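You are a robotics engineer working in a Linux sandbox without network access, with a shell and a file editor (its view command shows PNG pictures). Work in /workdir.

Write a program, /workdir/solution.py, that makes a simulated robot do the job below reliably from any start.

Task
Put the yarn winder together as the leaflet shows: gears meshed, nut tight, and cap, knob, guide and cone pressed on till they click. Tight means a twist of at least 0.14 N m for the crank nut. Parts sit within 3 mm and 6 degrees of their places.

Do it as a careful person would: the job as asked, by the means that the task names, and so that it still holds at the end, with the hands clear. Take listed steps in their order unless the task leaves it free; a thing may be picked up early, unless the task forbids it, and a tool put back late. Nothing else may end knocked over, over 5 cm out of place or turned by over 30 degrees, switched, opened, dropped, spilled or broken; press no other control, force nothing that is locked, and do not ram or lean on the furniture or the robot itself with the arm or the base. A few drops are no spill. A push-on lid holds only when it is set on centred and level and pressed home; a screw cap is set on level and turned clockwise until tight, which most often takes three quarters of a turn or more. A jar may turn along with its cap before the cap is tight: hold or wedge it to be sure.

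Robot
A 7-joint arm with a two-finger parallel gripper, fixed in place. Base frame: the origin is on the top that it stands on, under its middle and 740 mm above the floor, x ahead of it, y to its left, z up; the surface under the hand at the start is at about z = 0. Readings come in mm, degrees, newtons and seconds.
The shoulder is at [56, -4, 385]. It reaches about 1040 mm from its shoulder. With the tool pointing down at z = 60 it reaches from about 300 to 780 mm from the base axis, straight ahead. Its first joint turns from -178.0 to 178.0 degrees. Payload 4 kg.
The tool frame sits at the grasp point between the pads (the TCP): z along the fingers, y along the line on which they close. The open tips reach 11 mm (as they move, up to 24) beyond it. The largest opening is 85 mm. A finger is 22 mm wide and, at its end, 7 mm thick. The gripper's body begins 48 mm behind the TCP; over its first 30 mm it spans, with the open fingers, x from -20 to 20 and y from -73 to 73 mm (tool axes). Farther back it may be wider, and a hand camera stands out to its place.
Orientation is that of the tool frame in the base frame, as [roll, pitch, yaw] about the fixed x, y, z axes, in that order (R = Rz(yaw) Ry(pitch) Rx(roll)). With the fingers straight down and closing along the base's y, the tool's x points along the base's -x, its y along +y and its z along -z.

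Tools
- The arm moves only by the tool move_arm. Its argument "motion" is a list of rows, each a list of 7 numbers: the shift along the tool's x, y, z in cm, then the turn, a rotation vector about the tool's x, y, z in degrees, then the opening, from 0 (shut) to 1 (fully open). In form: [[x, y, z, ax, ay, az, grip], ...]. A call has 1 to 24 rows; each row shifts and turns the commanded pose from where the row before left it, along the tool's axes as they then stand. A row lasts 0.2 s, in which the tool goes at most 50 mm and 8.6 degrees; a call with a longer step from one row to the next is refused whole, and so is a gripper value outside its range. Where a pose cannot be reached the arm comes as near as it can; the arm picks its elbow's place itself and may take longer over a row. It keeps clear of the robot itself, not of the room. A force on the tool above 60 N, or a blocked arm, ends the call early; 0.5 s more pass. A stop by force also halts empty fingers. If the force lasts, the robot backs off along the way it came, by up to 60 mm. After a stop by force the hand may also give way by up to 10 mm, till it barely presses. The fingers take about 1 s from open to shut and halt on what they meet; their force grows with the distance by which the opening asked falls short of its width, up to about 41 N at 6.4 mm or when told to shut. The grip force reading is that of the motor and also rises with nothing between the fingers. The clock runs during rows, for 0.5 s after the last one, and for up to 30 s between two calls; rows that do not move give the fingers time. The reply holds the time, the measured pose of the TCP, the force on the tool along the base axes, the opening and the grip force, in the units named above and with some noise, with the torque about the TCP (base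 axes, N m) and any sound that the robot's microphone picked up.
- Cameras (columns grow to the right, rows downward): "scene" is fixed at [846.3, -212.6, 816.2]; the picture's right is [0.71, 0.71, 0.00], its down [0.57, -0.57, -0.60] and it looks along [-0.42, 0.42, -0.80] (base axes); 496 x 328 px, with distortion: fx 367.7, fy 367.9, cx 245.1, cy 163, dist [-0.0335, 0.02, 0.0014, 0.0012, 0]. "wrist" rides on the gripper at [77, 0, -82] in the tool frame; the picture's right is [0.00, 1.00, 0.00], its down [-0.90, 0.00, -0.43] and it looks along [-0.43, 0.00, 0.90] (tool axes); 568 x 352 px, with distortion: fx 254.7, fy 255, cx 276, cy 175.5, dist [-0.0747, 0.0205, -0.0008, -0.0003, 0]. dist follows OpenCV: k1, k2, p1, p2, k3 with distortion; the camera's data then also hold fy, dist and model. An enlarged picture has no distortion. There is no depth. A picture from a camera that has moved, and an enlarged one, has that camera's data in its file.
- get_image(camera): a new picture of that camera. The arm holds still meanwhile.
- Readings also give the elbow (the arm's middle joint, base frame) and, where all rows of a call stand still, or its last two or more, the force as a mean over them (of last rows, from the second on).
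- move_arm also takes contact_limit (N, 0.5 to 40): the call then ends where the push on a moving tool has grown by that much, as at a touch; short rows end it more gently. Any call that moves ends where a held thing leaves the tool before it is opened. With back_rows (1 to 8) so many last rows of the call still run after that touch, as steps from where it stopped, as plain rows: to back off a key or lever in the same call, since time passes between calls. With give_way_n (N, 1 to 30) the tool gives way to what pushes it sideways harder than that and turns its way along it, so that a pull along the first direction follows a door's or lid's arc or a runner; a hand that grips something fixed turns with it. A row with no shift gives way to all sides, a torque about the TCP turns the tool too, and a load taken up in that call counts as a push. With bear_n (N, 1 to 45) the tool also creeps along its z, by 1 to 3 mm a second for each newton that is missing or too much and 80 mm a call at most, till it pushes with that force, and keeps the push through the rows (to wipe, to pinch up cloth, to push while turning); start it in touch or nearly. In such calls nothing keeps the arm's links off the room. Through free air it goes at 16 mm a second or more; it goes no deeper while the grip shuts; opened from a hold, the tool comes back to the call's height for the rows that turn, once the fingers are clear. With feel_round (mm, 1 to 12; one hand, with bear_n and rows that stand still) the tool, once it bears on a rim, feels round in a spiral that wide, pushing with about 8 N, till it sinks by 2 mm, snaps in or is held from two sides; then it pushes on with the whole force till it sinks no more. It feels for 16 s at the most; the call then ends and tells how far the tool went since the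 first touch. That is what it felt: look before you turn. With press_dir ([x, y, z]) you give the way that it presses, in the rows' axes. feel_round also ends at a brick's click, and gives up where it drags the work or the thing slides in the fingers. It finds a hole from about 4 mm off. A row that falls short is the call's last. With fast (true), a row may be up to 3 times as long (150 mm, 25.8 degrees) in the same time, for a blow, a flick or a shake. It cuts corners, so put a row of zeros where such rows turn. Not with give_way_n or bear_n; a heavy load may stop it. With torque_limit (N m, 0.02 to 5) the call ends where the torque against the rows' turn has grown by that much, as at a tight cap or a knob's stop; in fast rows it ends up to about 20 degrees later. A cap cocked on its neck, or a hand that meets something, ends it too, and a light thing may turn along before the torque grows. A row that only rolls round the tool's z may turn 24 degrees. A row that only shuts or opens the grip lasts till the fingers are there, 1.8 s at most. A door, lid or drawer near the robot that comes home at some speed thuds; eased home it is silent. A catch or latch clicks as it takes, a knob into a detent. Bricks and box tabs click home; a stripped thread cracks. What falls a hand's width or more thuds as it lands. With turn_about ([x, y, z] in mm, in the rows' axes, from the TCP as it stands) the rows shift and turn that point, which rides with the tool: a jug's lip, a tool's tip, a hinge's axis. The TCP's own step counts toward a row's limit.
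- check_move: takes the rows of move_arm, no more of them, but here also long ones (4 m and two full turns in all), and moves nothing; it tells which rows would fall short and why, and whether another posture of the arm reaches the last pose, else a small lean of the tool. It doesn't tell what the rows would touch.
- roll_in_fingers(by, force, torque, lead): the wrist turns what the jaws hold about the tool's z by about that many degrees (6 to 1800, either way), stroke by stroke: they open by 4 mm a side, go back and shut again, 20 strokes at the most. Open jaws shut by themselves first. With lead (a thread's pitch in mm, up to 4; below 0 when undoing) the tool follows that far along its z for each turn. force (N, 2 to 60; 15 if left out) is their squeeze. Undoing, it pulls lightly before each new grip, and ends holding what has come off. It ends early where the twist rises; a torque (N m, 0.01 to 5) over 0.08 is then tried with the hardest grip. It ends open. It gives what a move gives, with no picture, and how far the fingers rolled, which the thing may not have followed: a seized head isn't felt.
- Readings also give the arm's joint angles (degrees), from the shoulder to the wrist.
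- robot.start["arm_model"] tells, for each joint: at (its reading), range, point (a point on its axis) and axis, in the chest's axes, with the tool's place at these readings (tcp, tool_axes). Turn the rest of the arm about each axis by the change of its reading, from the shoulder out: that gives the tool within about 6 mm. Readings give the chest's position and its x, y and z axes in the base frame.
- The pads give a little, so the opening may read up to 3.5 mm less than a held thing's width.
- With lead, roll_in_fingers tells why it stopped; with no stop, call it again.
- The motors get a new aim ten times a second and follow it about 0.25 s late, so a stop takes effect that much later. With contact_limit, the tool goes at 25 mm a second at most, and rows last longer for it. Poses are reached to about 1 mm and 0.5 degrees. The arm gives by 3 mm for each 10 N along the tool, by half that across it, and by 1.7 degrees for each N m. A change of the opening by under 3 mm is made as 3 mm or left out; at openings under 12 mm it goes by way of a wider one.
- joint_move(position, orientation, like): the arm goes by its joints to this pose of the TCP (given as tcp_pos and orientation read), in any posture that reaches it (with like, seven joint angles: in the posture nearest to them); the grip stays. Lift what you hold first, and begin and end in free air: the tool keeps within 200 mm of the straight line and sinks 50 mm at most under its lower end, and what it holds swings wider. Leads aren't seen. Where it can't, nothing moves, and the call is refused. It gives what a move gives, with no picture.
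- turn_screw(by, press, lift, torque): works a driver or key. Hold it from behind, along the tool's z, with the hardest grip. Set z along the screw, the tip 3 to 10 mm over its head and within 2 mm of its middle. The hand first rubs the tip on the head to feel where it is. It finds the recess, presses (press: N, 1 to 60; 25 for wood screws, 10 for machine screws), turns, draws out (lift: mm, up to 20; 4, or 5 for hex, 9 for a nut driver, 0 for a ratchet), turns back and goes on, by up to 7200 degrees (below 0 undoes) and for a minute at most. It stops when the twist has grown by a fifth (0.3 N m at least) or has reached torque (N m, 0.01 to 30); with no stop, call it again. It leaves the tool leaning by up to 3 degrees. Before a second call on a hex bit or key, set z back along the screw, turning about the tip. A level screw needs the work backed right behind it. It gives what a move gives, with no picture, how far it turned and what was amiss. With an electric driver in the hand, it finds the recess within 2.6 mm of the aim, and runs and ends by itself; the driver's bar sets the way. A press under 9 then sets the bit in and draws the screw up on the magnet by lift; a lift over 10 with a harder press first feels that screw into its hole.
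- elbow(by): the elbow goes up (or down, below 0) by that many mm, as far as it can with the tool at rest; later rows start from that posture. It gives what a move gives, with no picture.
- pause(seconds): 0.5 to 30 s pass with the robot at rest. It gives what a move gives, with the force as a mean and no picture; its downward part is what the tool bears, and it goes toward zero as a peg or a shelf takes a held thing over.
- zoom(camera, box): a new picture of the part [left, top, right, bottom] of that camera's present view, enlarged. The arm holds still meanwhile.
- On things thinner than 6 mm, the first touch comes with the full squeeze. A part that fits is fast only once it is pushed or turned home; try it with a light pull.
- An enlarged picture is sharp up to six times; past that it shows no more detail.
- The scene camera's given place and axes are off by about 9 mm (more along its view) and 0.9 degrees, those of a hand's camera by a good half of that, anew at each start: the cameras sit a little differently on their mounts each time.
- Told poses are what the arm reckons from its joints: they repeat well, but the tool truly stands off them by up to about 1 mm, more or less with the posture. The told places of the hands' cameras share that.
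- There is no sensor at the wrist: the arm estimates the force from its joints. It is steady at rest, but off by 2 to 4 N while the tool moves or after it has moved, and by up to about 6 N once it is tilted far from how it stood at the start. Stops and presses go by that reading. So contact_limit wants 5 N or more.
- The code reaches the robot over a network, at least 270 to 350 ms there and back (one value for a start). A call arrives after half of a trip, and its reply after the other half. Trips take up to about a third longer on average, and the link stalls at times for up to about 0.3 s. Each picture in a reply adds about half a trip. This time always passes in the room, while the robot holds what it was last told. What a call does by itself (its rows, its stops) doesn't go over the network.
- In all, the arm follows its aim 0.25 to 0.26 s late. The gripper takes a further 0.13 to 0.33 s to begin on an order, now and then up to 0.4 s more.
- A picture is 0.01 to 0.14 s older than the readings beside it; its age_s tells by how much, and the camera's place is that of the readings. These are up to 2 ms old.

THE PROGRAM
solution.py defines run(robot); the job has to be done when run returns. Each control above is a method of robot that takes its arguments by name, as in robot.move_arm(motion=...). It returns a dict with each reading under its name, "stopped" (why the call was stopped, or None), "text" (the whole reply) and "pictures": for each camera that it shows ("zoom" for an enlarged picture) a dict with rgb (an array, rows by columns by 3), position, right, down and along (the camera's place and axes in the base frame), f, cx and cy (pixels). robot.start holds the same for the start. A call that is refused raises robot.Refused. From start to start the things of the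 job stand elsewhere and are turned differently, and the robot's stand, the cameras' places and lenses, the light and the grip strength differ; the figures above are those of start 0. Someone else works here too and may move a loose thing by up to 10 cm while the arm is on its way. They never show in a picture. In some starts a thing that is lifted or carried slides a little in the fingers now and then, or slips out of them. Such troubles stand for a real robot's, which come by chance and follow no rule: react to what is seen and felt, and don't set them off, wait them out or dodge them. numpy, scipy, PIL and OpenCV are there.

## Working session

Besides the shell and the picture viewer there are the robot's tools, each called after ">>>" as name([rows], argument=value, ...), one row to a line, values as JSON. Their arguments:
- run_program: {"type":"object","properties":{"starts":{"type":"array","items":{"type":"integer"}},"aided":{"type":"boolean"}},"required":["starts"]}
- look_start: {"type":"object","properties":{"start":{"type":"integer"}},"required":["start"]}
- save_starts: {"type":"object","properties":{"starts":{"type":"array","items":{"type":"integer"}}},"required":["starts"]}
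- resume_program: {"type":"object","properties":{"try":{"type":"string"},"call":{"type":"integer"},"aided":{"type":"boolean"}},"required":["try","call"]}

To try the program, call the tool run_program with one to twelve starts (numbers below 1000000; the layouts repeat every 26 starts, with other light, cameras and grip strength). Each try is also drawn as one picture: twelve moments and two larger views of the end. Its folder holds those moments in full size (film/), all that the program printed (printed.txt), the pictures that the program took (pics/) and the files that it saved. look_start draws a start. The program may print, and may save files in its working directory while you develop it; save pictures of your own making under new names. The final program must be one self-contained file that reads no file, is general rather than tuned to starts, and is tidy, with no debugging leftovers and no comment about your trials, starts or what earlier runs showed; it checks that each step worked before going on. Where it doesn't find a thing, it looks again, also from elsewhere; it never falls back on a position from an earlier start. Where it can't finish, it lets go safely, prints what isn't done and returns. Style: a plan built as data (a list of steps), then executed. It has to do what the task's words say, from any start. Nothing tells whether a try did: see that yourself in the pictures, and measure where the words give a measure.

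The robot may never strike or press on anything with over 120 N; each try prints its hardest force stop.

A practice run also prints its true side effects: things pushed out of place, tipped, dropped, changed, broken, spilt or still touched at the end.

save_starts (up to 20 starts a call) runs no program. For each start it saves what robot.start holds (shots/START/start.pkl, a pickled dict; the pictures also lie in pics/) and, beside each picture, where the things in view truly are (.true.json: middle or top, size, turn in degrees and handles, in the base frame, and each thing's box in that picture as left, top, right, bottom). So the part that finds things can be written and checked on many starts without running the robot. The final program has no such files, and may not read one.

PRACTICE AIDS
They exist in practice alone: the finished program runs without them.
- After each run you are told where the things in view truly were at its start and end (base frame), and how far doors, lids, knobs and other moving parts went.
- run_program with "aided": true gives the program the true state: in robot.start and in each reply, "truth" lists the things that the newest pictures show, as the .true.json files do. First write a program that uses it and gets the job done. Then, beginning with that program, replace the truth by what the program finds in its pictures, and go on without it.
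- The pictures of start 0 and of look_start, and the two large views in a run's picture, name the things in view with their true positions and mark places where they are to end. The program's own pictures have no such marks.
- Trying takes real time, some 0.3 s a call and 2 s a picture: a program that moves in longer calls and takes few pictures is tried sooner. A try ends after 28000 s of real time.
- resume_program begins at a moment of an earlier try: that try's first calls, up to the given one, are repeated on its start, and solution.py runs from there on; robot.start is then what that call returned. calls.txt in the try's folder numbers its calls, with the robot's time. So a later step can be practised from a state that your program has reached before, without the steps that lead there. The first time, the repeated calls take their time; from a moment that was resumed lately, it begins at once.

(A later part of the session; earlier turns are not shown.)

```bash
cd /workdir && cat src/30_vision.py
```

```text
# --------------------------------------------------------------------------------------- vision

@dataclass(frozen=True)
class Colour:
    """A wedge about grey in the plane of log(red / green) and log(blue / green).

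    `shades` bounds the log of its brightness against that of the table near it; with `gloss`,
    its dark faces may mirror the table's blue.
    """
    hue: float
    least: float
    most: float
    width: float
    flare: float = 0.0
    shades: tuple = None
    gloss: float = 0.0


TABLE = Colour(136, 0.135, 0.48, 0.12)
BLUE = Colour(134, 0.43, 2.0, 0.2)
BLACK = Colour(-55, -0.145, 0.16, 0.15, shades=(-9, -0.15), gloss=0.4)
GREY = Colour(-55, -0.145, 0.08, 0.08)
WHITE = Colour(-55, -0.145, 0.06, 0.08, shades=(-0.45, 9))
CREAM = Colour(-60, -0.145, 0.22, 0.08, shades=(-0.45, 9))
RED = Colour(-3, 0.2, 3.0, 0.03, 0.25)
YELLOW = Colour(-79, 0.35, 3.0, 0.02, 0.18)
WOOD = Colour(-52, 0.14, 0.7, 0.03, 0.22)
GREY_FROM_TABLE = np.array([0.205, -0.195], np.float32)


def picture_pose(picture):
    axes = np.array([picture['right'], picture['down'], picture['along']], float).T
    return frame(picture['position'], Rotation.from_matrix(axes).as_matrix())


def sample(image, pixels):
    """The image's values at an array of pixels that has two axes before the last."""
    pixels = np.clip(pixels, -9, 9999).astype(np.float32)
    return cv2.remap(image, pixels[..., 0], pixels[..., 1], cv2.INTER_LINEAR)


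def outlines(corners, size, grow=0):
    """A mask of the convex hulls of some sets of pixels."""
    mask = np.zeros(size, np.uint8)
    for pixels in corners:
        hull = cv2.convexHull(np.round(np.clip(pixels, -9999, 9999) * 8).astype(np.int32))
        cv2.fillConvexPoly(mask, hull, 1, shift=3)
    return (cv2.dilate(mask, np.ones((2 * grow + 1,) * 2)) if grow else mask) > 0


class View:
    """One undistorted picture of the hand camera."""

    def __init__(self, picture, camera, gap):
        self.camera, self.told = camera, picture_pose(picture)
        self.tool = self.told @ inverse(camera.place)
        self.hand = [solid.moved(self.tool) for solid in fingers(gap)]
        self.focal, self.centre = picture['f'], np.array([picture['cx'], picture['cy']])
        self.size = picture['rgb'].shape[:2]
        self.logs = np.log(cv2.GaussianBlur(np.asarray(picture['rgb'], np.float32), (0, 0), 0.8) + 8)
        self.chroma = self.logs[..., ::2] - self.logs[..., 1:2]

    @property
    def eye(self):
        return self.told @ self.camera.error

    def project(self, points):
        local = carry(inverse(self.eye), points)
        return local[..., :2] / np.maximum(local[..., 2:], 1e-3) * self.focal + self.centre

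    def shows(self, points, blockers=(), border=3):
        """Which points lie in the picture with neither the hand nor a blocker in front."""
        pixels, eye = self.project(points), self.eye[:3, 3]
        seen = ((pixels >= border) & (pixels < np.array(self.size[::-1]) - 1 - border)).all(-1)
        for solid in (*self.hand, *blockers):
            seen[seen] = ~solid.hides(points[seen], eye)
        return seen

    def grain(self, point):
        """How many mm a pixel spans at the point."""
        return carry(inverse(self.eye), point)[2] / self.focal

    def at_height(self, pixel, height):
        ray = self.eye[:3, :3] @ (*(pixel - self.centre) / self.focal, 1)
        return self.eye[:3, 3] + ray * (height - self.eye[2, 3]) / ray[2]

    def cover(self, solids, grow=0):
        return outlines([self.project(solid.corners) for solid in solids], self.size, grow)

    def shade(self):
        """The log of each pixel's brightness against that of the table near it."""
        light, table = self.logs.mean(2), self.likeness(TABLE) + 1e-4
        sums = cv2.GaussianBlur(cv2.resize(np.dstack([light * table, table]), (48, 30), interpolation=cv2.INTER_AREA),
                                (0, 0), self.focal / 100)
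        return light - cv2.resize(sums[..., 0] / sums[..., 1], self.size[::-1])

    def likeness(self, colour):
        """For each pixel, from 0 to 1, how surely it has the colour."""
        axes = turn(0, 0, colour.hue)[:2, :2].astype(np.float32)
        along, across = cv2.split(cv2.transform(self.chroma - self.camera.grey, axes.T))
        least = colour.least + (colour.gloss * np.clip(self.shade + 0.5, -0.6, 0) if colour.gloss else 0)
        inside = np.minimum(np.minimum(along - least, colour.most - along),
                            colour.width + colour.flare * along - np.abs(across))
        if colour.shades:
            inside = np.minimum(inside, 0.2 * np.minimum(self.shade - colour.shades[0], colour.shades[1] - self.shade))
        return np.clip(0.5 + inside / 0.04, 0, 1)


class Camera:
    """The hand camera, with the error of its told place and the tint in which it shows grey."""

    def __init__(self, arm):
        picture = arm.robot.start['pictures']['wrist']
        self.arm = arm
        self.place = inverse(arm.pose) @ picture_pose(picture)
        self.error = frame()
        self.grey = None
        self.lens = np.array([[picture['f'], 0, picture['cx']], [0, picture['f'], picture['cy']], [0, 0, 1]])
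        self.distortion = np.array(picture.get('dist', np.zeros(5)), float)
        self.size = np.array(picture['rgb'].shape[1::-1])

    def take(self, corners):
        reply = self.arm.call('zoom', camera='wrist', box=[int(round(c)) for c in corners])
        return View(reply['pictures']['zoom'], self, self.arm.gap)

    def wide(self):
        return self.take([0, 0, *self.size])

    def close(self, point, radius):
        """An enlarged picture of a ball about the point."""
        local = carry(inverse(self.arm.pose @ self.place @ self.error), point)
        local[2] = max(local[2], 0.5 * length(local))
        pixel = cv2.projectPoints(local[None], np.zeros(3), np.zeros(3), self.lens, self.distortion)[0][0, 0]
        half = self.size * np.clip(self.lens[0, 0] * radius * length(local) / local[2] ** 2 / self.size[1], 1 / 12, 0.5)
        pixel = np.clip(pixel, half, self.size - half)
        return self.take([*pixel - half, *pixel + half])

    def balance(self, views):
        """Learns the tint of grey from the table, the bluest large thing in the views."""
        chroma = np.vstack([view.chroma[view.logs.mean(2) > 3.8] for view in views])
        blueness = chroma[:, 1] - chroma[:, 0]
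        self.grey = np.median(chroma[blueness > np.percentile(blueness, 97) - 0.15], 0) + GREY_FROM_TABLE

    def calibrate(self, measured, marks):
        """Fits the error so that all views agree on a thing that stands on the table.

        `measured` lists each view with the pose that it shows; `marks` are points of the thing.
        Gives the pose that they agree on, and the misfit that is left.
        """
        seen = [(view, view.project(carry(pose, marks)), view.grain(pose[:3, 3])) for view, pose in measured]
        guess = frame(measured[0][1][:3, 3] * (1, 1, 0), turn(0, 0, heading(measured[0][1][:3, 0])))
        slack = np.array([5, 5, 6, 0.6, 0.6, 0.6, 30, 30, 0.5, 0.1, 0.1, 5])

        def misfit(errors):
            self.error = frame(errors[:3], turn(*errors[3:6]))
            points = carry(guess @ frame(errors[6:9], turn(*errors[9:])), marks)
            return np.r_[errors / slack, np.ravel([(view.project(points) - pixels) * grain / 0.4 for view, pixels, grain in seen])]

        errors = optimize.least_squares(misfit, np.zeros(12)).x
        return guess @ frame(errors[6:9], turn(*errors[9:])), np.sqrt(np.mean(misfit(errors) ** 2))


@dataclass
class Find:
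    """A fitted pose, the share of its edges that were found, and their number beyond chance."""
    pose: np.ndarray = None
    score: float = 0.0
    support: float = -math.inf

    def beats(self, other):
        """Whether this is so much the better fit that chance does not explain it."""
        return self.support > other.support + 4 and self.score > 1.3 * other.score


def find_edges(view, like, shape, pose, reach, blockers):
    """Seeks the shape's edges within `reach` mm of where the pose puts them.

    Gives for each edge point in view its place, the direction of the search, the offset found
    and a weight, and also what share of the points was in view.
    """
    eye = view.eye[:3, 3]
    points, tangents, outward = shape.edges(carry(inverse(pose), eye))
    points = carry(pose, points)
    seen = view.shows(points, blockers)
    points, tangents, outward = points[seen], tangents[seen] @ pose[:3, :3].T, outward[seen] @ pose[:3, :3].T
    if len(points) < 4:
        return np.zeros((0, 3)), np.zeros((0, 3)), np.zeros(0), np.zeros(0), 0.0
    across = unit(np.cross(points - eye, tangents))
    across[(across * outward).sum(1) < 0] *= -1
    grain = view.grain(points.mean(0))
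    reach = max(reach, 2 * grain)
    count = math.ceil(2 * reach / grain) + 6
    offsets = np.arange(-count, count + 1) * grain / 2
    pixels = view.project(points)
    strides = view.project(points + across) - pixels
    lines = pixels[:, None] + strides[:, None] * offsets[:, None]
    aside = unit(strides[:, None, ::-1] * (1, -1))
    profiles = np.mean([sample(view.logs, lines + aside * k) for k in (-1.5, 0, 1.5)], 0)
    slope = np.linalg.norm(profiles[:, 6:-4] - profiles[:, 4:-6], axis=2)
    before, peak, after = slope[:, :-2], slope[:, 1:-1], slope[:, 2:]
    colours = sample(like, lines)
    inner, outer = colours[:, :-12], colours[:, 12:]
    fitting = np.where(outward.any(1)[:, None], (0.15 + 0.85 * inner) * (1 - 0.35 * outer), 0.7)
    weights = np.clip((peak - 0.015) / 0.07, 0, 1) * fitting * (peak >= after) * (peak > before)
    offsets = offsets[6:-6]
    best = np.arange(len(points)), (weights * np.exp(-(offsets / reach) ** 2)).argmax(1)
    bend = np.minimum(before[best] - 2 * peak[best] + after[best], -1e-9)
    found = offsets[best[1]] + np.clip((before[best] - after[best]) / bend, -1, 1) * grain / 4
    return points, across, found, weights[best], seen.mean()


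def fit(thing, pose, views, slack, blockers=(), axes=np.eye(3), reaches=(4, 2, 1, 0.6)):
    """Moves the pose until the thing's edges lie on those in the views.

    `slack` says how far it may be off along and about `axes`.
    """
    likes = [view.likeness(thing.colour) for view in views]
    stiffness, total = 1 / np.square(slack), np.zeros(6)
    for reach in reaches:
        pivot = carry(pose, thing.shape.middle)
        rows, offsets, weights, grains, shares = [], [], [], [], []
        for view, like in zip(views, likes):
            points, across, found, weight, share = find_edges(view, like, thing.shape, pose, reach, blockers)
            rows.append(np.c_[across @ axes, np.radians(np.cross(points - pivot, across) @ axes)])
            offsets.append(found)
            weights.append(weight)
            grains.append(np.full(len(found), view.grain(pivot)))
            shares.append(share)
        rows, offsets, weights, grains = map(np.concatenate, (rows, offsets, weights, grains))
        if len(rows) < 8:
            return Find(pose)
        noise, step = np.maximum(0.25, 0.7 * grains), np.zeros(6)
        for spread in np.linspace(reach, reach / 4, 8):
            trust = weights / (1 + ((offsets - rows @ step) / np.maximum(spread, noise)) ** 2) ** 2 / (2 * noise) ** 2
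            step = np.linalg.solve(rows.T @ (rows * trust[:, None]) + np.diag(stiffness),
                                   rows.T @ (offsets * trust) - stiffness * total)
        total += step
        pose = frame(pivot + axes @ step[:3], turn(*axes @ step[3:])) @ shifted(pose, -pivot)
    agreement = weights * np.exp(-((offsets - rows @ step) / (2 * noise)) ** 2)
    return Find(pose, agreement.mean() * min(1.0, 2 * max(shares)), (agreement - 0.22).sum())


def match_silhouettes(view, evidence, shape, poses):
    """Slides each pose, at its height, to where its silhouette takes in the most evidence.

    The poses share the place of their middle. Gives them best first, each with its mean evidence.
    """
    cells = 64
    middle = carry(poses[0], shape.middle)
    scale = shape.radius / 16 / view.grain(middle)
    corner = view.project(middle) - scale * cells / 2
    patch = sample(cv2.GaussianBlur(evidence, (0, 0), scale / 2.5),
                   corner + scale * np.dstack(np.meshgrid(*[np.arange(cells)] * 2)))
    corners = [(view.project(solid.corners @ poses[:, :3, :3].transpose(0, 2, 1) + poses[:, None, :3, 3]) - corner) / scale
               for solid in shape.bulk]
    stamps = np.array([outlines(pixels, (cells, cells)) for pixels in zip(*corners)], np.float32)
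    sums = fft.irfft2(fft.rfft2(patch) * fft.rfft2(stamps).conj())
    sums = np.roll(sums, (14, 14), (1, 2))[:, :29, :29].reshape(len(poses), -1)
    matches = []
    for i in np.argsort(-sums.max(1))[:200]:
        down, right = np.array(divmod(sums[i].argmax(), 29)) - 14
        was = carry(poses[i], shape.middle)
        now = view.at_height(view.project(was) + scale * np.array([right, down]), was[2])
        matches.append((shifted(poses[i], now - was), sums[i].max() / stamps[i].sum()))
    return matches
```

```bash
cd /workdir && cat src/40_world.py
```

```text
# --------------------------------------------------------------------------------------- things

@dataclass(frozen=True, eq=False)
class Grip:
    """The round stretch of a part that the pads may close on, and its length if it can be held by its ends.

    `tilts` are those of its axis at which the part may be let go; from some it tips into a rest by itself.
    """
    width: float
    low: float
    high: float
    tilts: tuple = (0,)
    ends: float = 0.0
    axis: np.ndarray = field(default_factory=frame)


@dataclass(frozen=True, eq=False)
class Rest:
    """A way to lie: the tilts of the thing's axis, its rolls about that, and how many headings tell it apart."""
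    tilts: tuple = (0,)
    headings: int = 1
    rolls: tuple = (0,)
    floor: float = 0.0
    slack: tuple = (10, 10, 0.5, 0.3, 0.3, 10)


@dataclass(frozen=True, eq=False)
class Thing:
    """Its first rest is the one that it comes in. `settle` decides what its outline leaves open.

    `face` points to the side from which it is best seen; a fit has to score `sure` to count.
    """
    name: str
    shape: Shape
    colour: Colour
    rests: tuple = ()
    grip: Grip = None
    settle: callable = None
    face: tuple = (0, 0, 0)
    sure: float = 0.3

    def laid(self, axes, floor=0.0):
        """The pose with these axes that has its middle over the origin and its foot on `floor`."""
        middle = axes @ self.shape.middle
        return frame((-middle[0], -middle[1], floor - (self.shape.cloud @ axes[2]).min()), axes)

    @functools.cache
    def resting(self, rest):
        axis = self.grip.axis[:3, :3] if self.grip else np.eye(3)
        return np.array([self.laid(pointing(yaw, tilt) @ turn(0, 0, roll) @ axis.T, rest.floor)
                         for tilt in rest.tilts for yaw in np.arange(0, 360, 360 / rest.headings)
                         for roll in rest.rolls])


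def find_spin(marks, view, pose, blockers):
    """The pose, turned about its z so that the marks lie where the view shows bare metal."""
    poses = [spun(pose, angle) for angle in range(0, 360, 2)]
    points = np.array([carry(turned, marks) for turned in poses])
    metal = sample(cv2.GaussianBlur(view.likeness(GREY), (0, 0), 1.5 / view.grain(pose[:3, 3])), view.project(points))
    return poses[(metal * view.shows(points.reshape(-1, 3), blockers).reshape(metal.shape)).sum(1).argmax()]


def find_pin(view, pose, blockers):
    """The crank gear's pose, turned so that its pin is where the view shows it."""
    pose = find_spin(carry(CRANK_PIN, np.outer((4, 8, 12, 16), UP)), view, pose, blockers)
    found = fit(PIN, pose @ CRANK_PIN, [view], (2, 2, 0.5, 0.2, 0.2, 1), blockers, reaches=(2, 1, 0.6))
    return spun(pose, heading(carry(inverse(pose), found.pose[:3, 3])))


def find_bore(view, pose, blockers):
    """The knob's pose, end for end if need be: its groove is nearer to the end with the bore."""
    rim = circle(48)
    rim = rim[rim @ unit(carry(inverse(pose), view.eye[:3, 3]) * (1, 1, 0)) > 0.7] * 8.45
    heights = np.arange(10, 30.1, 0.2)
    light = sample(view.logs.mean(2), view.project(carry(pose, rim + UP * heights[:, None, None]))).mean(1)
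    groove = heights[(ndimage.median_filter(light, 21) - light).argmax()]
    return pose if groove < 20 else pose @ frame(UP * 40, turn(180, 0, 0))


def find_hub(view, pose, blockers):
    """The cone's pose, rolled about its barrel so that its slanting hub is where the view shows it."""
    poses = [spun(pose @ BARREL, angle) @ inverse(BARREL) for angle in range(0, 360, 12)]
    flange = [CONE_SHAPE.solids[0].moved(pose), *blockers]
    return max(poses, key=lambda rolled: fit(HUB, rolled, [view], (1,) * 6, flange, reaches=(1.2,)).support)


def lying(tilt, roll=0):
    return Rest((tilt,), 36, (roll,), slack=(10, 10, 0.5, 1, 1, 10))


ANY_WAY = (10, 10, 6, 10, 10, 10)
UPRIGHT, UPSIDE_DOWN, PROPPED = Rest(), Rest((180,)), Rest((15,), 8, floor=2, slack=ANY_WAY)

BASE = Thing('base', BASE_SHAPE, CREAM, (Rest(headings=72, slack=(10, 10, 8, 0.5, 0.5, 10)),))
LEAFLET = Thing('leaflet', LEAFLET_SHAPE, WHITE)
BLOCK = Thing('peg block', BLOCK_SHAPE, WOOD, (Rest(headings=48),), sure=0.6)
PIN = Thing('crank pin', PIN_SHAPE, GREY)
HUB = Thing('hub of the cone', Shape(CONE_SHAPE.forms[1:], CONE_SHAPE.solids[3:]), WHITE)
SMALL_GEAR = Thing('small gear', SMALL_GEAR_SHAPE, WHITE, (UPRIGHT, lying(108)), Grip(19, 18, 40, (0, 108)))
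IDLER = Thing('idler gear', IDLER_SHAPE, YELLOW, (UPRIGHT, PROPPED), Grip(19, 12.5, 24))
CRANK_GEAR = Thing('crank gear', CRANK_GEAR_SHAPE, RED, (UPRIGHT, PROPPED), Grip(21.6, 12.5, 24), find_pin)
NUT = Thing('crank nut', NUT_SHAPE, BLACK, (UPRIGHT, lying(90)), Grip(26, 2.5, 15, (0, 20, 90), 15), sure=0.4)
CAP = Thing('axle cap', CAP_SHAPE, BLUE, (UPRIGHT, lying(90), UPSIDE_DOWN), Grip(18, 2.2, 13, (0, 20, 90, 110), 15), sure=0.4)
KNOB = Thing('crank knob', KNOB_SHAPE, WOOD, (lying(90), UPRIGHT), Grip(17, 10, 37, (0, 90), 40), find_bore, sure=0.45)
GUIDE = Thing('yarn guide', GUIDE_SHAPE, BLACK, (Rest(floor=4, slack=(10, 10, 0.5, 1, 1, 10)), lying(90, 90)),
              Grip(16, 23, 49, (90,)), functools.partial(find_spin, EYELET))
CONE = Thing('winding cone', CONE_SHAPE, WHITE, (Rest((107, 92, 77), 24, (0, 90, 180, 270), slack=ANY_WAY),),
             Grip(35, 8, 80, (107,), axis=BARREL), find_hub, face=(0, 0, -1), sure=0.38)
LOOSE = (BLOCK, CONE, CRANK_GEAR, IDLER, SMALL_GEAR, GUIDE, NUT, KNOB, CAP)


# ---------------------------------------------------------------------------------------- world

CORNER, EXTENT = np.array([-400.0, -1120.0]), np.array([1680, 2240])
COARSE, FINE = 8, 2
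BARE, TALL = -99.0, 900.0
WALL_DEPTH, ELBOW_BERTH = 110, 100


def grid(cell, corner=CORNER, extent=EXTENT):
    """The middles of the cells of a grid on the table, as an array of points by x and y."""
    xs, ys = (start + np.arange(cell / 2, size, cell) for start, size in zip(corner, extent))
    return np.stack(np.broadcast_arrays(xs[:, None], ys, 0.0), -1)


class Room:
    """The height of all that is in the hand's way over each spot of the table, and poses that led to setbacks.

    What may be tall over a wide area counts as a wall, which the elbow has to keep off as well.
    """

    def __init__(self, unknown, clouds, snags):
        self.snags = snags
        split = np.ones((COARSE // FINE,) * 2, np.float32)
        walls = ndimage.distance_transform_edt(unknown == TALL, COARSE) > WALL_DEPTH
        self.wall_distance = np.kron(ndimage.distance_transform_edt(~walls, COARSE) - WALL_DEPTH, split)
        self.heights = np.kron(unknown, split)
        for cloud in clouds:
            np.maximum.at(self.heights, self.cells(cloud), cloud[:, 2])
        self.grown = {}

    def cells(self, points):
        return tuple(np.clip(((points[..., i] - CORNER[i]) / FINE).astype(int), 0, self.heights.shape[i] - 1)
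                     for i in (0, 1))

    def clears(self, poses, cloud, aside, above):
        """For each pose of the tool, whether its cloud keeps these distances beside and above everything."""
        if aside not in self.grown:
            cells = round(aside / FINE)
            square = cv2.dilate(self.heights, np.ones((2 * (cells // 2) + 1,) * 2, np.uint8))
            cross = cv2.getStructuringElement(cv2.MORPH_CROSS, (3, 3))
            self.grown[aside] = np.maximum(cv2.dilate(square, cross, iterations=cells - cells // 2), 0)
        points = np.float32(cloud) @ np.float32(poses[:, :3, :3].transpose(0, 2, 1)) + np.float32(poses[:, None, :3, 3])
        return (points[..., 2] > self.grown[aside][self.cells(points)] + above).all(1)

    def cramp(self, poses):
        """For each pose of the tool, the cost of the elbow coming close to a wall."""
        return 5 * np.maximum(ELBOW_BERTH - self.wall_distance[self.cells(elbows_for(poses))], 0)

    def space(self, points, height=0):
        """How far each point on the table is from the nearest thing over this height."""
        taken = cv2.dilate(self.heights, np.ones((3, 3), np.uint8)) > height
        return cv2.distanceTransform(np.uint8(~taken), cv2.DIST_L2, 5)[self.cells(points)] * FINE


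class World:
    """What the pictures have shown: where the known things are, and how tall the rest may be."""

    def __init__(self, camera):
        self.camera = camera
        self.poses = {}
        self.doubted = set(LOOSE)
        self.fallen = set()
        self.decoys = []
        self.snags = []
        self.views = []
        self.last_known = {}
        self.fixed = {BASE, LEAFLET}
        self.ground = grid(COARSE)
        self.unknown = np.full(self.ground.shape[:2], TALL, np.float32)

    def solids(self, *without):
        return [solid.moved(pose) for thing, pose in self.poses.items() if thing not in without
                for solid in thing.shape.solids]

    def middle(self, thing):
        return carry(self.poses[thing], thing.shape.middle)

    def room(self, *without):
        out = self.ground - SHOULDER
        radius, ahead = np.hypot(out[..., 0], out[..., 1]), out[..., 0] > 0.25 * np.abs(out[..., 1])
        unknown = np.where(radius < np.where(ahead, 490, 230), np.minimum(self.unknown, 300), self.unknown)
        unknown[STAND.solids[0].distance(self.ground) < 12] = BARE
        if LEAFLET in self.poses:
            unknown[LEAFLET_SHAPE.solids[1].moved(self.poses[LEAFLET]).distance(self.ground) < 14] = BARE
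        clouds = [carry(pose, thing.shape.cloud) for thing, pose in self.poses.items() if thing not in without]
        return Room(unknown, [STAND.cloud, *clouds], self.snags)

    def carve(self, view):
        """Lowers the unknown to the steep lines of sight that end on the table or on a known thing."""
        free = cv2.morphologyEx(np.uint8(view.likeness(TABLE) > 0.5), cv2.MORPH_CLOSE, np.ones((3, 3), np.uint8))
        count, labels, stats, _ = cv2.connectedComponentsWithStats(free)
        free = (labels > 0) & (stats[labels, cv2.CC_STAT_AREA] > 1500)
        free = (free | view.cover(self.solids(LEAFLET, *self.doubted), 4)) & ~view.cover(view.hand, 3)
        steep = np.linalg.norm(self.ground - view.eye[:3, 3], axis=-1) < 2 * view.eye[2, 3]
        for level in range(0, 450, 15):
            higher = steep & (self.unknown > level)
            columns, rows = np.round(np.clip(view.project(self.ground[higher] + UP * level), -1, 9999)).astype(int).T
            seen = (columns >= 0) & (rows >= 0) & (columns < view.size[1]) & (rows < view.size[0])
            seen[seen] = free[rows[seen], columns[seen]]
            self.unknown[higher] = np.where(seen, level or BARE, self.unknown[higher])

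    def map_out(self, base):
        """Starts afresh from this pose of the base and the views taken so far."""
        self.poses = {BASE: frame(base[:3, 3] * (1, 1, 0), turn(0, 0, heading(base[:3, 0])))}
        self.unknown[:] = TALL
        for view in self.views:
            self.carve(view)
        self.place_leaflet()

    def place_leaflet(self):
        """Finds the leaflet by its lower edge: a line of its length that faces the base, with table in front."""
        along = np.arange(-200, 201, 10)
        marks = [(x, y, -1) for x in along for y in (10, 26)] + [(x, y, 1) for x in along for y in (-10, -22)]
        marks = np.array(marks + [(x, y, 3) for x in (-238, -224, 224, 238) for y in (-10, 0, 10)], float)
        bare = np.float32(self.unknown < 0) * 2 - 1
        best = 0.45
        for yaw in range(-24, 25, 2):
            axes = spun(self.poses[BASE], yaw)[:3, :3]
            feet = carry(self.poses[BASE], grid(6, (-150, 50), (300, 300)).reshape(-1, 3))
            cells = (feet[:, None, :2] + marks[:, :2] @ axes[:2, :2].T - CORNER) / COARSE - 0.5
            scores = sample(bare, cells[..., ::-1]) @ marks[:, 2] / np.abs(marks[:, 2]).sum()
            if scores.max() > best:
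                best, self.poses[LEAFLET] = scores.max(), frame(feet[scores.argmax()] * (1, 1, 0), axes)

    def evidence(self, view, thing):
        """For each pixel: 1 where it may show the thing, below 0 where it shows something else."""
        like = view.likeness(thing.colour)
        evidence = like - (1 - like) * (0.3 + 0.7 * view.likeness(TABLE))
        alike = [other for other in self.poses if other not in (thing, *self.doubted)
                 and (other is LEAFLET or other.colour is thing.colour or {other.colour, thing.colour} == {CREAM, WHITE})]
        others = [solid.moved(self.poses[other]) for other in alike for solid in other.shape.solids]
        evidence[view.cover(view.hand + others, 2)] = -0.1
        return evidence

    def sightings(self, view, thing):
        """Places where the view shows a patch of the thing's colour and size on the table."""
        bulk = thing.shape.bulk[0].moved(thing.resting(thing.rests[0])[0])
        size = np.sqrt(np.sort(bulk.half)[1:].prod())
        centre = self.poses.get(BASE, frame(view.eye[:3, 3]))[:2, 3]
        points = grid(max(2.5, size / 4), centre - 620, (1240, 1240)) + UP * bulk.pose[2, 3]
        pixels, spread = view.project(points), size / max(2.5, size / 4)
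        like = sample(np.maximum(self.evidence(view, thing), 0), pixels)
        table = cv2.GaussianBlur(sample(view.likeness(TABLE), pixels), (0, 0), 1.6 * spread)
        near, round_about = (cv2.GaussianBlur(like, (0, 0), k * spread) for k in (0.55, 1.6))
        promise = (near - round_about) * np.minimum(table * 4, 1) * (STAND.solids[0].distance(points) > 20)
        peaks = (promise > 0.15) & (promise == ndimage.maximum_filter(promise, int(3 * spread)))
        peaks[peaks] = ~STAND.solids[0].hides(points[peaks], view.eye[:3, 3])
        far = np.linalg.norm(points[peaks][:, :2] - centre, axis=1) / 480
        return list(points[peaks][np.argsort(-promise[peaks] / (1 + far ** 6))])

    def floor_under(self, view, thing, point):
        """The height of the surface that a fallen thing lies on, if the view shows it at the point."""
        tops = [0.0]
        for other in (self.fixed | {BLOCK}) & set(self.poses) - {LEAFLET}:
            bulk = other.shape.bulk[0].moved(self.poses[other])
            top = bulk.corners[:, 2].max()
            if bulk.distance(view.at_height(view.project(point), top + 10) - UP * 11) < 0:
                tops.append(top)
        return max(tops) if thing in self.fallen else 0.0

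    def holders(self, thing):
        """The poses in which the thing may stand in a holder."""
        return [self.poses[BLOCK] @ hole for hole in BLOCK_HOLES] if thing is GUIDE and BLOCK in self.poses else []

    def guesses(self, view, thing, point):
        """Poses, each with its slack, that may explain the thing's colour near the point."""
        if thing in self.poses and length(self.middle(thing) - point) < 25:
            yield self.poses[thing], (3, 3, 0.5, 1, 1, 3)
        if self.holders(thing):
            yield from ((pose, (2, 2, 0.5, 1, 1, 3)) for pose in self.holders(thing)
                        if length(pose[:2, 3] - point[:2]) < 40)
            if thing not in self.fallen:
                return
        evidence = self.evidence(view, thing)
        for rest in thing.rests if thing in self.fallen else thing.rests[:1]:
            poses = thing.resting(rest).copy()
            poses[:, 2, 3] += self.floor_under(view, thing, point)
            poses[:, :2, 3] += view.at_height(view.project(point), carry(poses[0], thing.shape.middle)[2])[:2]
            tried, matches = [], match_silhouettes(view, evidence, thing.shape, poses)
            for pose, fill in matches:
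                axis = (pose @ thing.grip.axis)[:3, 2] if thing.grip else pose[:3, 0]
                is_new = all(angle_between(axis, other) > 12 for other in tried)
                if is_new and len(tried) < 6 and fill > max(0.1, 0.7 * matches[0][1]):
                    tried.append(axis)
                    yield pose, rest.slack

    def recognise(self, view, thing, point):
        """The find that best explains what the view shows near the point."""
        blockers = self.solids(thing, *self.doubted)

        def best_fit(guesses):
            reaches = np.geomspace(max(2.0, thing.shape.radius / 10), 0.6, 5)
            return max(((fit(thing, pose, [view], slack, blockers, reaches=reaches), slack) for pose, slack in guesses),
                       key=lambda pair: pair[0].support, default=(Find(), None))

        best, slack = best_fit(self.guesses(view, thing, point))
        if 0 < best.score < thing.sure + 0.15 and thing.shape.radius < 45:
            best, _ = best_fit((shifted(best.pose, step), slack) for step in [0 * UP, *circle(6) * 3.5, *circle(9) * 7.5])
        if thing in self.fallen and best.score > 0:
            leaning = fit(thing, best.pose, [view], ANY_WAY, blockers)
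            best, slack = (leaning, ANY_WAY) if leaning.beats(best) else (best, slack)
        if thing.settle and best.score > thing.sure / 2:
            best = fit(thing, thing.settle(view, best.pose, blockers), [view], slack, blockers, reaches=(2, 1, 0.6))
        return best

    def portrait(self, thing, point):
        return self.camera.close(point, 1.25 * thing.shape.radius + 12)

    def examine(self, thing, point):
        """Takes a close picture at the point and tells whether the thing is there; notes its pose."""
        find = self.recognise(self.portrait(thing, point), thing, point)
        if find.score > thing.sure:
            self.poses[thing], self.last_known[thing] = find.pose, carry(find.pose, thing.shape.middle)
            self.doubted.discard(thing)
        else:
            self.decoys.append((thing, point))
        return find.score > thing.sure

    def measure(self, thing, pose, slack):
        """Takes a close picture of the thing and fits it."""
        view = self.portrait(thing, carry(pose, thing.shape.middle))
        return fit(thing, pose, [view], slack, self.solids(thing, *self.doubted))

    def resettle(self, thing):
        """Sees how a thing that sits on its post is turned by now."""
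        self.poses[thing] = thing.settle(self.portrait(thing, self.middle(thing)), self.poses[thing], self.solids(thing))

    def lose(self, thing, pose):
        """Notes that the thing has fallen somewhere near the pose."""
        self.doubted.add(thing)
        self.fallen.add(thing)
        self.last_known[thing] = pose[:3, 3] * (1, 1, 0)

    def promising(self, thing, points):
        """The points, with those last at which the thing was sought in vain."""
        return sorted(points, key=lambda point: sum(sought is thing and length(point - decoy) < 25
                                                    for sought, decoy in self.decoys))

    def leads(self, thing):
        """Places about which to look for the thing, the likeliest first."""
        if thing in self.last_known:
            yield from [self.last_known[thing]] * 2
        elif self.holders(thing):
            yield from [self.middle(BLOCK)] * 2
        else:
            seen = [self.sightings(view, thing)[:2] for view in self.views]
            yield from self.promising(thing, [point for points in itertools.zip_longest(*seen)
                                              for point in points if point is not None])[:3]
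        yield from self.middle(BASE) + np.vstack([np.zeros(3), circle(8) * 300])

    def nearest_part(self, part, reach):
        """The loose part that lies closest to this one, if any is within the reach."""
        cloud = carry(self.poses[part], part.shape.cloud)
        gaps = {other: min(solid.moved(self.poses[other]).distance(cloud).min() for solid in other.shape.solids)
                for other in self.poses if other.grip and other not in (part, *self.fixed)}
        return min((other for other in gaps if gaps[other] < reach), key=gaps.get, default=None)

    def has_left(self, view, thing):
        """Whether the view shows bare table where the thing was."""
        bulk = thing.shape.bulk[0]
        points = carry(self.poses[thing] @ bulk.pose, circle(8) * bulk.half * 0.5)
        points = points[view.shows(points, self.solids(thing), 8)]
        bare = view.likeness(TABLE) - view.likeness(thing.colour)
        return len(points) > 4 and np.median(sample(bare, view.project(points)[None])) > 0.5

    def glance(self):
        """Takes a wide picture, notices what has moved, and seeks all that is in doubt."""
        view = self.camera.wide()
        self.doubted |= {thing for thing in self.poses if thing not in self.fixed and self.has_left(view, thing)}
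        if GUIDE in self.doubted - self.fallen:
            self.doubted.add(BLOCK)
        for thing in LOOSE:
            if thing in self.doubted:
                points = [carry(pose, thing.shape.middle) for pose in self.holders(thing)]
                if thing in self.fallen or not points:
                    points += self.sightings(view, thing)
                points = [point for point in points if view.shows(point[None], border=12)[0]
                          and angle_between(view.eye[:3, 3] - point, UP) < 55]
                any(self.examine(thing, point) for point in self.promising(thing, points)[:2])
        self.carve(view)
```

```bash
cd /workdir && cat src/50_plan.py src/60_hand.py
```

```text
# ------------------------------------------------------------------------------------- planning

STANDOFF = 55.0
PLAY = 9.0
SLANTS = (0, 18, 36, 45, 54, 63, 72, 90, 108, 126, 144, 162)
BERTHS = ((16, 14), (8, 6), (2, 1))
SIGHT = turn(0, -15, 0) @ UP
LOOK_AXES = np.array([pointing(yaw, tilt) @ turn(0, 0, roll) @ DOWN for tilt in (0, 15, 30, 45, 60)
                      for yaw in range(0, 360, 30 if tilt else 360) for roll in range(0, 360, 20)])


@functools.cache
def hand_clouds(gap):
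    """Points on the fingertips, and points on the rest of the hand, in the tool's frame."""
    solids = fingers(gap) + WRIST
    clouds = [np.vstack([solid.surface(step) for solid in some]) for some, step in ((solids[:4], 4), (solids[4:], 10))]
    return [cloud[np.min([solid.distance(cloud) for solid in solids], 0) > -1] for cloud in clouds]


@dataclass
class Holds:
    """Ways to hold a part at one width: the tool's poses in the part's frame, and their costs."""
    width: float
    poses: np.ndarray
    costs: np.ndarray


@functools.cache
def side_holds(part, slants):
    """The holds across the part's round stretch, with the hand slanting from its axis within these bounds."""
    grip, found = part.grip, []
    tip = fingertip(grip.width)
    axis = np.outer(np.arange(grip.low, grip.high, 0.5), UP)
    for slant, depth, rise in itertools.product(SLANTS, (-3, 0, 2, 4, 8, 13), (0, 4, 10, 26, 46)):
        axes = turn(0, slant, 0) @ DOWN
        height = grip.low + rise - depth * axes[2, 2] + 11 * abs(axes[2, 0])
        pose = frame(UP * height, axes) @ frame(UP * (depth - tip))
        across, _, along = carry(inverse(pose), axis).T
        held = (np.abs(across) < 10) & (along < tip - 1) & (along > tip - 36)
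        if held.sum() >= 12 and slants[0] <= slant <= slants[1] and (slant or not depth):
            cost = 0.3 * rise + max(0, 20 - held.sum() / 2) + 3 * max(0, 0.25 * grip.width - (tip - along[held]).mean())
            for flip, price in ((180, 0), (0, 25)) if slant else ((0, 0),):
                found += [(spun(grip.axis, angle) @ spun(pose, flip), cost + price) for angle in range(0, 360, 15)]
    return Holds(grip.width, np.reshape([pose for pose, _ in found], (-1, 4, 4)), np.array([cost for _, cost in found]))


@functools.cache
def end_holds(part):
    """The holds with a pad on each end of the part."""
    span = part.grip.ends
    found = [(frame(UP * span / 2, turn(0, 0, angle) @ turn(side, 0, 0)) @ frame((aside, 0, 5 - fingertip(span))), abs(aside))
             for angle in range(0, 360, 10) for side in (-90, 90) for aside in (-7, -4, 0, 4, 7)]
    return Holds(span, *map(np.array, zip(*found)))


def strain(poses):
    """How awkward it is for the arm to work at each pose; infinite where it cannot."""
    costs = np.full(len(poses), np.inf)
    tilts = np.degrees(np.arccos(np.clip(-poses[:, 2, 2], -1, 1)))
    poses, tilts = poses[tilts < 80], tilts[(chosen := tilts < 80)]
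    if chosen.any():
        raised = poses + frame(UP * 60) - frame()
        spare = np.min([leeway(joints_for(some)) for some in (poses, poses @ frame(-UP * STANDOFF), raised)], 0)
        costs[chosen] = np.where(spare < 0, np.inf, np.maximum(15 - spare, 0) + (tilts / 16) ** 2 + 30 * np.abs(poses[:, 2, 1]))
    return costs


def effort(poses, joints):
    """The cost of the time that the arm takes from these joint angles to each pose."""
    return 0.05 * np.abs(joints_for(poses) - joints).max(1)


def crowding(poses, opening, room):
    """How close the open hand comes to other things at each pose; infinite where it may touch."""
    tips, body = hand_clouds(opening)
    costs = np.maximum(room.cramp(poses), room.cramp(poses @ frame(-UP * STANDOFF)), dtype=float)
    for snag in room.snags:
        is_near = np.linalg.norm((poses - snag)[:, :3, 3], axis=1) < 80
        costs += 20 * is_near * (np.linalg.norm((poses - snag)[:, :3, :3], axis=(1, 2)) < 0.6)
    for cloud, back, aside, above, price in ((tips, 0, 2, 1.3, np.inf), (body, 0, 8, 5, np.inf),
                                             (body, STANDOFF, 8, 5, np.inf), (tips, 0, 4, 1.3, 25),
                                             (tips, 0, 8, 1.3, 8), (body, 0, 16, 12, 10)):
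        left = np.isfinite(costs)
        costs[left] += np.where(room.clears(poses[left] @ frame(-UP * back), cloud, aside, above), 0, price)
    return costs


def fouling(part, holds, opening):
    """Infinite for each hold in which the open hand would meet the part itself."""
    costs = np.zeros(len(holds))
    for cloud, margin in zip(hand_clouds(opening), (1.2, 6)):
        points = cloud[cloud[:, 2] > -170] @ holds[:, :3, :3].transpose(0, 2, 1) + holds[:, None, :3, 3]
        for solid in part.shape.solids:
            costs[solid.distance(points).min(1) < margin] = np.inf
    return costs


def cheapest(costs, further, count=1):
    """The `count` least of the finite sums of `costs` and `further(indices)`, as indices and sums.

    `further` is slow and never below zero, so it is reckoned only as far as it can matter.
    """
    order = np.argsort(costs)[:np.isfinite(costs).sum()]
    sums = np.full(len(costs), np.inf)
    for start in range(0, len(order), 100):
        batch = order[start:start + 100]
        if (sums <= costs[batch[0]]).sum() >= count:
            break
        sums[batch] = costs[batch] + further(batch)
    best = np.argsort(sums)[:min(count, np.isfinite(sums).sum())]
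    return best, sums[best]


@dataclass
class Transfer:
    """A hold on a part, at some width, and the poses to take the part from and to."""
    part: Thing
    width: float
    hold: np.ndarray
    source: np.ndarray
    target: np.ndarray
    cost: float


def picks(part, pose, holds, room, joints, count):
    """The best of the holds for taking the part where it is."""
    poses, opening = pose @ holds.poses, holds.width + PLAY

    def further(some):
        costs = crowding(poses[some], opening, room)
        costs[np.isfinite(costs)] += fouling(part, holds.poses[some[np.isfinite(costs)]], opening)
        return costs

    best, costs = cheapest(holds.costs + strain(poses) + effort(poses, joints), further, count)
    return Holds(holds.width, holds.poses[best], costs)


def transfer(part, pose, holds, targets, wishes, room):
    """The best pair of a hold and a target for the part at `pose`, or None."""
    if not len(holds.poses):
        return None
    poses = (targets @ holds.poses[:, None]).reshape(-1, 4, 4)
    starts = np.repeat(joints_for(pose @ holds.poses), len(targets), 0)
    best, costs = cheapest((holds.costs[:, None] + wishes).ravel() + strain(poses),
                           lambda some: effort(poses[some], starts[some]) + crowding(poses[some], holds.width + PLAY, room))
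    if not len(best):
        return None
    hold, target = divmod(best[0], len(targets))
    return Transfer(part, holds.width, holds.poses[hold], pose, targets[target], costs[0])


def parking(part, near, room):
    """Poses in which the part can be left on free table and taken up again easily, and their costs."""
    spots = grid(16, SHOULDER[:2] - (300, 700), (1000, 1400)).reshape(-1, 3)
    spare, headroom = room.space(spots) - part.shape.radius, room.space(spots, 200)
    reach = np.linalg.norm(spots - SHOULDER * (1, 1, 0), axis=1)
    costs = (0.03 * np.linalg.norm(spots - near, axis=1) + 0.4 * np.maximum(80 - spare, 0)
             + 0.12 * np.maximum(290 - headroom, 0) + 0.3 * np.maximum(np.abs(reach - 490) - 80, 0))
    costs[spare < 25] = np.inf
    targets, wishes = [], []
    for _ in range(4):
        spot, cost = spots[costs.argmin()], costs.min()
        costs[np.linalg.norm(spots - spot, axis=1) < 150] = np.inf
        for tilt in part.grip.tilts:
            for away, roll in itertools.product(range(-150, 181, 30) if tilt else (0,), range(0, 360, 15)):
                axes = pointing(heading(SHOULDER - spot) + away, tilt) @ turn(0, 0, roll) @ part.grip.axis[:3, :3].T
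                targets.append(shifted(part.laid(axes), spot))
                wishes.append(cost + 0.8 * angle_between(axes[:, 2], UP) + (0.3 * abs(abs(away) - 75) if tilt else 0))
    return np.array(targets), np.array(wishes)


def layings(part, pose, room, joints):
    """Transfers that lay the part elsewhere on the table: the best first, and each unlike those before."""
    targets, wishes = parking(part, carry(pose, part.shape.middle), room)
    kinds = [side_holds(part, (0, 72)), side_holds(part, (73, 180))] + ([end_holds(part)] if part.grip.ends else [])
    choices = [picks(part, pose, holds, room, joints, 60) for holds in kinds]
    last = pose
    while True:
        wishes[(np.linalg.norm((targets - last)[:, :3, 3], axis=1) < 50) & (targets[:, :3, 2] @ last[:3, 2] > 0.8)] = np.inf
        plans = [plan for holds in choices if (plan := transfer(part, pose, holds, targets, wishes, room))]
        if not plans:
            return
        plan = min(plans, key=lambda plan: plan.cost)
        last = plan.target
        yield plan


def viewpoint(point, distance, wish, camera, joints, room, blockers):
    """The best pose from which to look at the point; `wish` prices the ways back to the camera and the joints."""
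    axes = np.tile(LOOK_AXES, (3, 1, 1))
    stretch = np.repeat([1.0, 1.25, 1.6], len(LOOK_AXES))
    eyes = point - axes @ SIGHT * distance * stretch[:, None]
    poses = np.tile(frame(), (len(axes), 1, 1))
    poses[:, :3, :3], poses[:, :3, 3] = axes, eyes - axes @ camera.place[:3, 3]
    costs = strain(poses) + effort(poses, joints) + 40 * (stretch - 1) + wish(-axes @ SIGHT, joints_for(poses))
    cloud = np.vstack(hand_clouds(45))

    def further(some):
        hidden = np.any([solid.hides(eyes[some], point + UP * 4) for solid in blockers], 0)
        return 60 * hidden + room.cramp(poses[some]) + np.where(room.clears(poses[some], cloud, 24, 24), 0, np.inf)

    best, _ = cheapest(costs, further)
    if not len(best):
        raise Setback('there is no place to look from')
    return poses[best[0]]


def sweep(start, end, step=1.5):
    """Joint angles from `start` to `end`, at most `step` apart."""
    return np.linspace(start, end, 2 + int(np.abs(end - start).max() / step))


def way_out(pose, cloud, room):
    """The lowest pose straight above this one at which the hand is clear, and the berth that it has there."""
    poses = np.array([shifted(pose, UP * rise) for rise in range(0, 105, 5)])
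    poses = poses[leeway(joints_for(poses)) > -3]
    for aside, above in BERTHS:
        clear = room.clears(poses, cloud, aside + 6, above + 3)
        if clear.any():
            return poses[clear.argmax()], (aside, above)
    return [pose, *poses][-1], (0, -TALL)


def stepping_stones(joints, cloud, room):
    """Clear postures about this one: higher up, farther in or out, and more upright."""
    pose = poses_at(joints)[0]
    out = unit((pose[:3, 3] - SHOULDER) * (1, 1, 0))
    righting = unit(np.cross(pose[:3, 2], -UP)) * angle_between(pose[:3, 2], -UP)
    poses = np.array([frame(pose[:3, 3] + UP * rise + out * reach, turn(*righting * share) @ pose[:3, :3])
                      for rise in (20, 45, 80, 130, 200, 280) for reach in (-300, -150, -60, 0, 60, 150)
                      for share in ((0, 0.5, 1) if length(righting) > 8 else (1,))])
    stones = joints_for(poses[(poses[:, :3, 3] - SHOULDER) @ out > 200])
    stones[:, 6] = np.clip(joints[6] + wrapped(stones[:, 6] - joints[6]), *JOINT_RANGES[6] * 0.98)
    return stones[(leeway(stones) > 0) & room.clears(poses_at(stones), cloud, *BERTHS[0])]


def route(ends, berths, trail, cloud, room):
    """The postures to pass on a low, quick and clear way between two; near each end its own berth will do.

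    The way may also lead back through the postures of the `trail`.
    """
    nodes = np.vstack([ends, *trail, *(stepping_stones(end, cloud, room) for end in ends)])
    places = poses_at(nodes)[:, :3, 3]
    costs = 25 + np.abs(nodes[:, None] - nodes).max(-1) + 0.25 * np.abs(places[:, None, 2] - places[:, 2])
    costs += room.cramp(poses_at(nodes))

    def are_clear(poses):
        clear = room.clears(poses, cloud, *BERTHS[0])
        for place, berth in zip(places, berths):
            near = ~clear & (np.linalg.norm(poses[:, :3, 3] - place, axis=1) < 70)
            clear[near] = room.clears(poses[near], cloud, *berth)
        return clear.all() and poses[:, 2, 2].max() < -0.1

    @functools.cache
    def is_clear(a, b):
        poses = poses_at(sweep(nodes[a], nodes[b]))
        return are_clear(poses[::8]) and are_clear(poses)

    for _ in range(1500):
        onward = csgraph.dijkstra(costs, indices=1, return_predecessors=True)[1]
        if onward[0] < 0:
            break
        path = [0]
        while path[-1] != 1:
            path.append(onward[path[-1]])
        blocked = [leg for leg in zip(path, path[1:]) if not is_clear(*leg)]
        if not blocked:
            return nodes[path[1:]]
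        for a, b in blocked:
            costs[[a, b]] += 2
            costs[a, b] = costs[b, a] = np.inf
    raise Setback('there is no clear way for the hand')


# ----------------------------------------------------------------------------------------- hand

HOVER = 16.0
NEAR = 230.0


class Hand:
    """Moves about the room, looks at things, and takes and leaves parts."""

    def __init__(self, robot):
        self.arm = Arm(robot)
        self.camera = Camera(self.arm)
        self.world = World(self.camera)
        self.load = None
        self.goal = self.arm.pose
        self.trail = []
        self.rays = {}

    @property
    def load_pose(self):
        return self.arm.pose @ inverse(self.load.hold)

    def swing(self, joints, piece=50):
        """Goes by the joints, in pieces that keep the tool near a straight line."""
        start = self.arm.joints
        count = math.ceil(np.abs((joints - start) * (1, 1, 1, 1, 1, 1, 0.35)).max() / piece)
        for between in np.linspace(start, joints, count + 1)[1:]:
            try:
                stopped = self.arm.swing(poses_at(between)[0], between)
            except Setback:
                stopped = self.swing(between, piece / 3) if piece > 10 else self.arm.go(poses_at(between)[0])
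            self.check_way(stopped)

    def check_way(self, stopped):
        if self.load and (self.arm.gap < self.load.width / 2 or 'left the tool' in self.arm.text):
            part, self.load = self.load.part, None
            self.world.lose(part, self.arm.pose)
            raise Setback(f'the {part.name} slipped out of the fingers')
        if stopped:
            raise Setback('the hand met something on its way')

    def travel(self, goal, opening=0.0):
        """Goes to the pose by a way that is clear for the hand and its load."""
        arm, room, cloud = self.arm, self.world.room(), np.vstack(hand_clouds(45))
        if self.load:
            cloud = np.vstack([cloud, carry(inverse(self.load.hold), self.load.part.shape.cloud)])
        self.goal = goal
        (first, last), berths = zip(*(way_out(pose, cloud, room) for pose in (arm.pose, goal)))
        if first[2, 3] > arm.pose[2, 3]:
            self.check_way(arm.go(first))
        for joints in route(np.array([arm.joints, joints_for(last)[0]]), berths, self.trail[-12:], cloud, room):
            self.trail.append(arm.joints)
            self.swing(joints)
        arm.opening = opening
        self.check_way(arm.go(goal))

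    def look_at(self, point, distance, wish, *subjects):
        self.travel(viewpoint(point, distance, wish, self.camera, self.arm.joints, self.world.room(),
                              self.world.solids(*subjects, *self.world.doubted)))

    def look_anew(self, thing, point, distance):
        """Looks at the point from a slant and a side that suit the thing and have not just been used for it."""
        used = self.rays.setdefault(thing, [])
        face = self.world.poses[thing][:3, :3] @ thing.face if thing in self.world.poses else np.zeros(3)

        def wish(backs, joints):
            slant = np.degrees(np.arccos(np.clip(backs[:, 2], -1, 1)))
            return 0.6 * np.abs(slant - 30) - 40 * backs @ face + sum(35 * (backs @ ray > 0.85) for ray in used[-3:])

        self.look_at(point, distance, wish, thing)
        used.append(unit((self.arm.pose @ self.camera.place)[:3, 3] - point))

    def seek(self, thing):
        """Looks from one place after another until the thing is found."""
        for looks, point in enumerate(self.world.leads(thing)):
            if thing not in self.world.doubted:
                break
            if looks == 3 and thing.grip:
                self.world.fallen.add(thing)
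            with contextlib.suppress(Setback):
                self.look_anew(thing, point, 340)
                self.world.glance()
        if thing in self.world.doubted:
            raise Setback(f'the {thing.name} is nowhere to be seen')

    def inspect(self, thing):
        """Measures where the thing lies, from close by."""
        for _ in range(3):
            self.seek(thing)
            middle = self.world.middle(thing)
            self.look_anew(thing, middle, NEAR)
            self.world.doubted.add(thing)
            self.world.examine(thing, middle)
            self.world.glance()
            if thing not in self.world.doubted and length(self.world.middle(thing) - middle) < 40:
                return
        raise Setback(f'the {thing.name} cannot be made out')

    def approach(self, part, width, hold):
        """Brings the open fingers about the part, following it if it lies a little otherwise."""
        arm, world = self.arm, self.world
        self.travel(world.poses[part] @ hold @ frame(-UP * STANDOFF), width + PLAY)
        find = world.measure(part, world.poses[part], (2, 2, 0.5, 1.5, 1.5, 3))
        if find.score < part.sure / 2 or length(carry(find.pose, part.shape.middle) - world.middle(part)) > 3.5:
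            raise Setback(f'the {part.name} is not where it was seen')
        world.poses[part] = find.pose
        grasp = find.pose @ hold
        if arm.go(grasp @ frame(-UP * 40)) or arm.feel(grasp, 9, 5):
            self.withdraw()
            raise Setback(f'the fingers met something beside the {part.name}')

    def take(self, plan):
        arm, part = self.arm, plan.part
        self.approach(part, plan.width, plan.hold)
        arm.jaws(0)
        if not 0.8 * plan.width - 1 < arm.gap < 1.1 * plan.width + 2:
            arm.jaws(plan.width + PLAY)
            self.withdraw()
            raise Setback(f'the fingers did not close on the {part.name}')
        pose = self.world.poses.pop(part)
        self.load = replace(plan, hold=inverse(pose) @ arm.pose, source=pose)
        self.lift(24)

    def lift(self, height):
        self.check_way(self.arm.slide(UP * height, 8, rest=0))

    def hover(self, target, height):
        """Brings the load to this height over the target."""
        self.travel(shifted(target, UP * (height + 8)) @ self.load.hold)
        self.check_way(self.arm.go(shifted(target, UP * height) @ self.load.hold))

    def let_go(self, idle):
        """Eases off, opens the fingers and draws them back."""
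        self.arm.bear(1, idle)
        load, self.world.poses[self.load.part], self.load = self.load, self.load_pose, None
        self.arm.jaws(load.width + PLAY)
        self.withdraw()

    def withdraw(self):
        self.arm.slide(-self.arm.aim[:3, 2] * STANDOFF, 11)

    def lower_load(self):
        """Lowers the load until it touches, and leaves it there."""
        part, idle = self.load.part, self.arm.force
        drop = carry(self.load_pose, part.shape.cloud)[:, 2].min() + 8
        self.arm.feel(shifted(self.arm.aim, -UP * drop), 6)
        self.check_way(False)
        self.let_go(idle)
        self.world.fallen.add(part)

    def put_down(self, target):
        self.hover(target, HOVER)
        self.lower_load()

    def park_load(self):
        """Leaves the load on free table, or else where it came from."""
        load, room = self.load, self.world.room()
        plan = transfer(load.part, self.load_pose, Holds(load.width, load.hold[None], np.zeros(1)),
                        *parking(load.part, self.arm.pose[:3, 3], room), room)
        self.put_down(plan.target if plan else load.source)

    def lay(self, plan):
        self.take(plan)
        self.put_down(plan.target)

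    def set_aside(self, part):
        """Moves the part to where it is out of the way. Tells whether that can be done."""
        self.inspect(part)
        plan = next(layings(part, self.world.poses[part], self.world.room(part), self.arm.joints), None)
        if plan:
            self.lay(plan)
        return plan is not None
```

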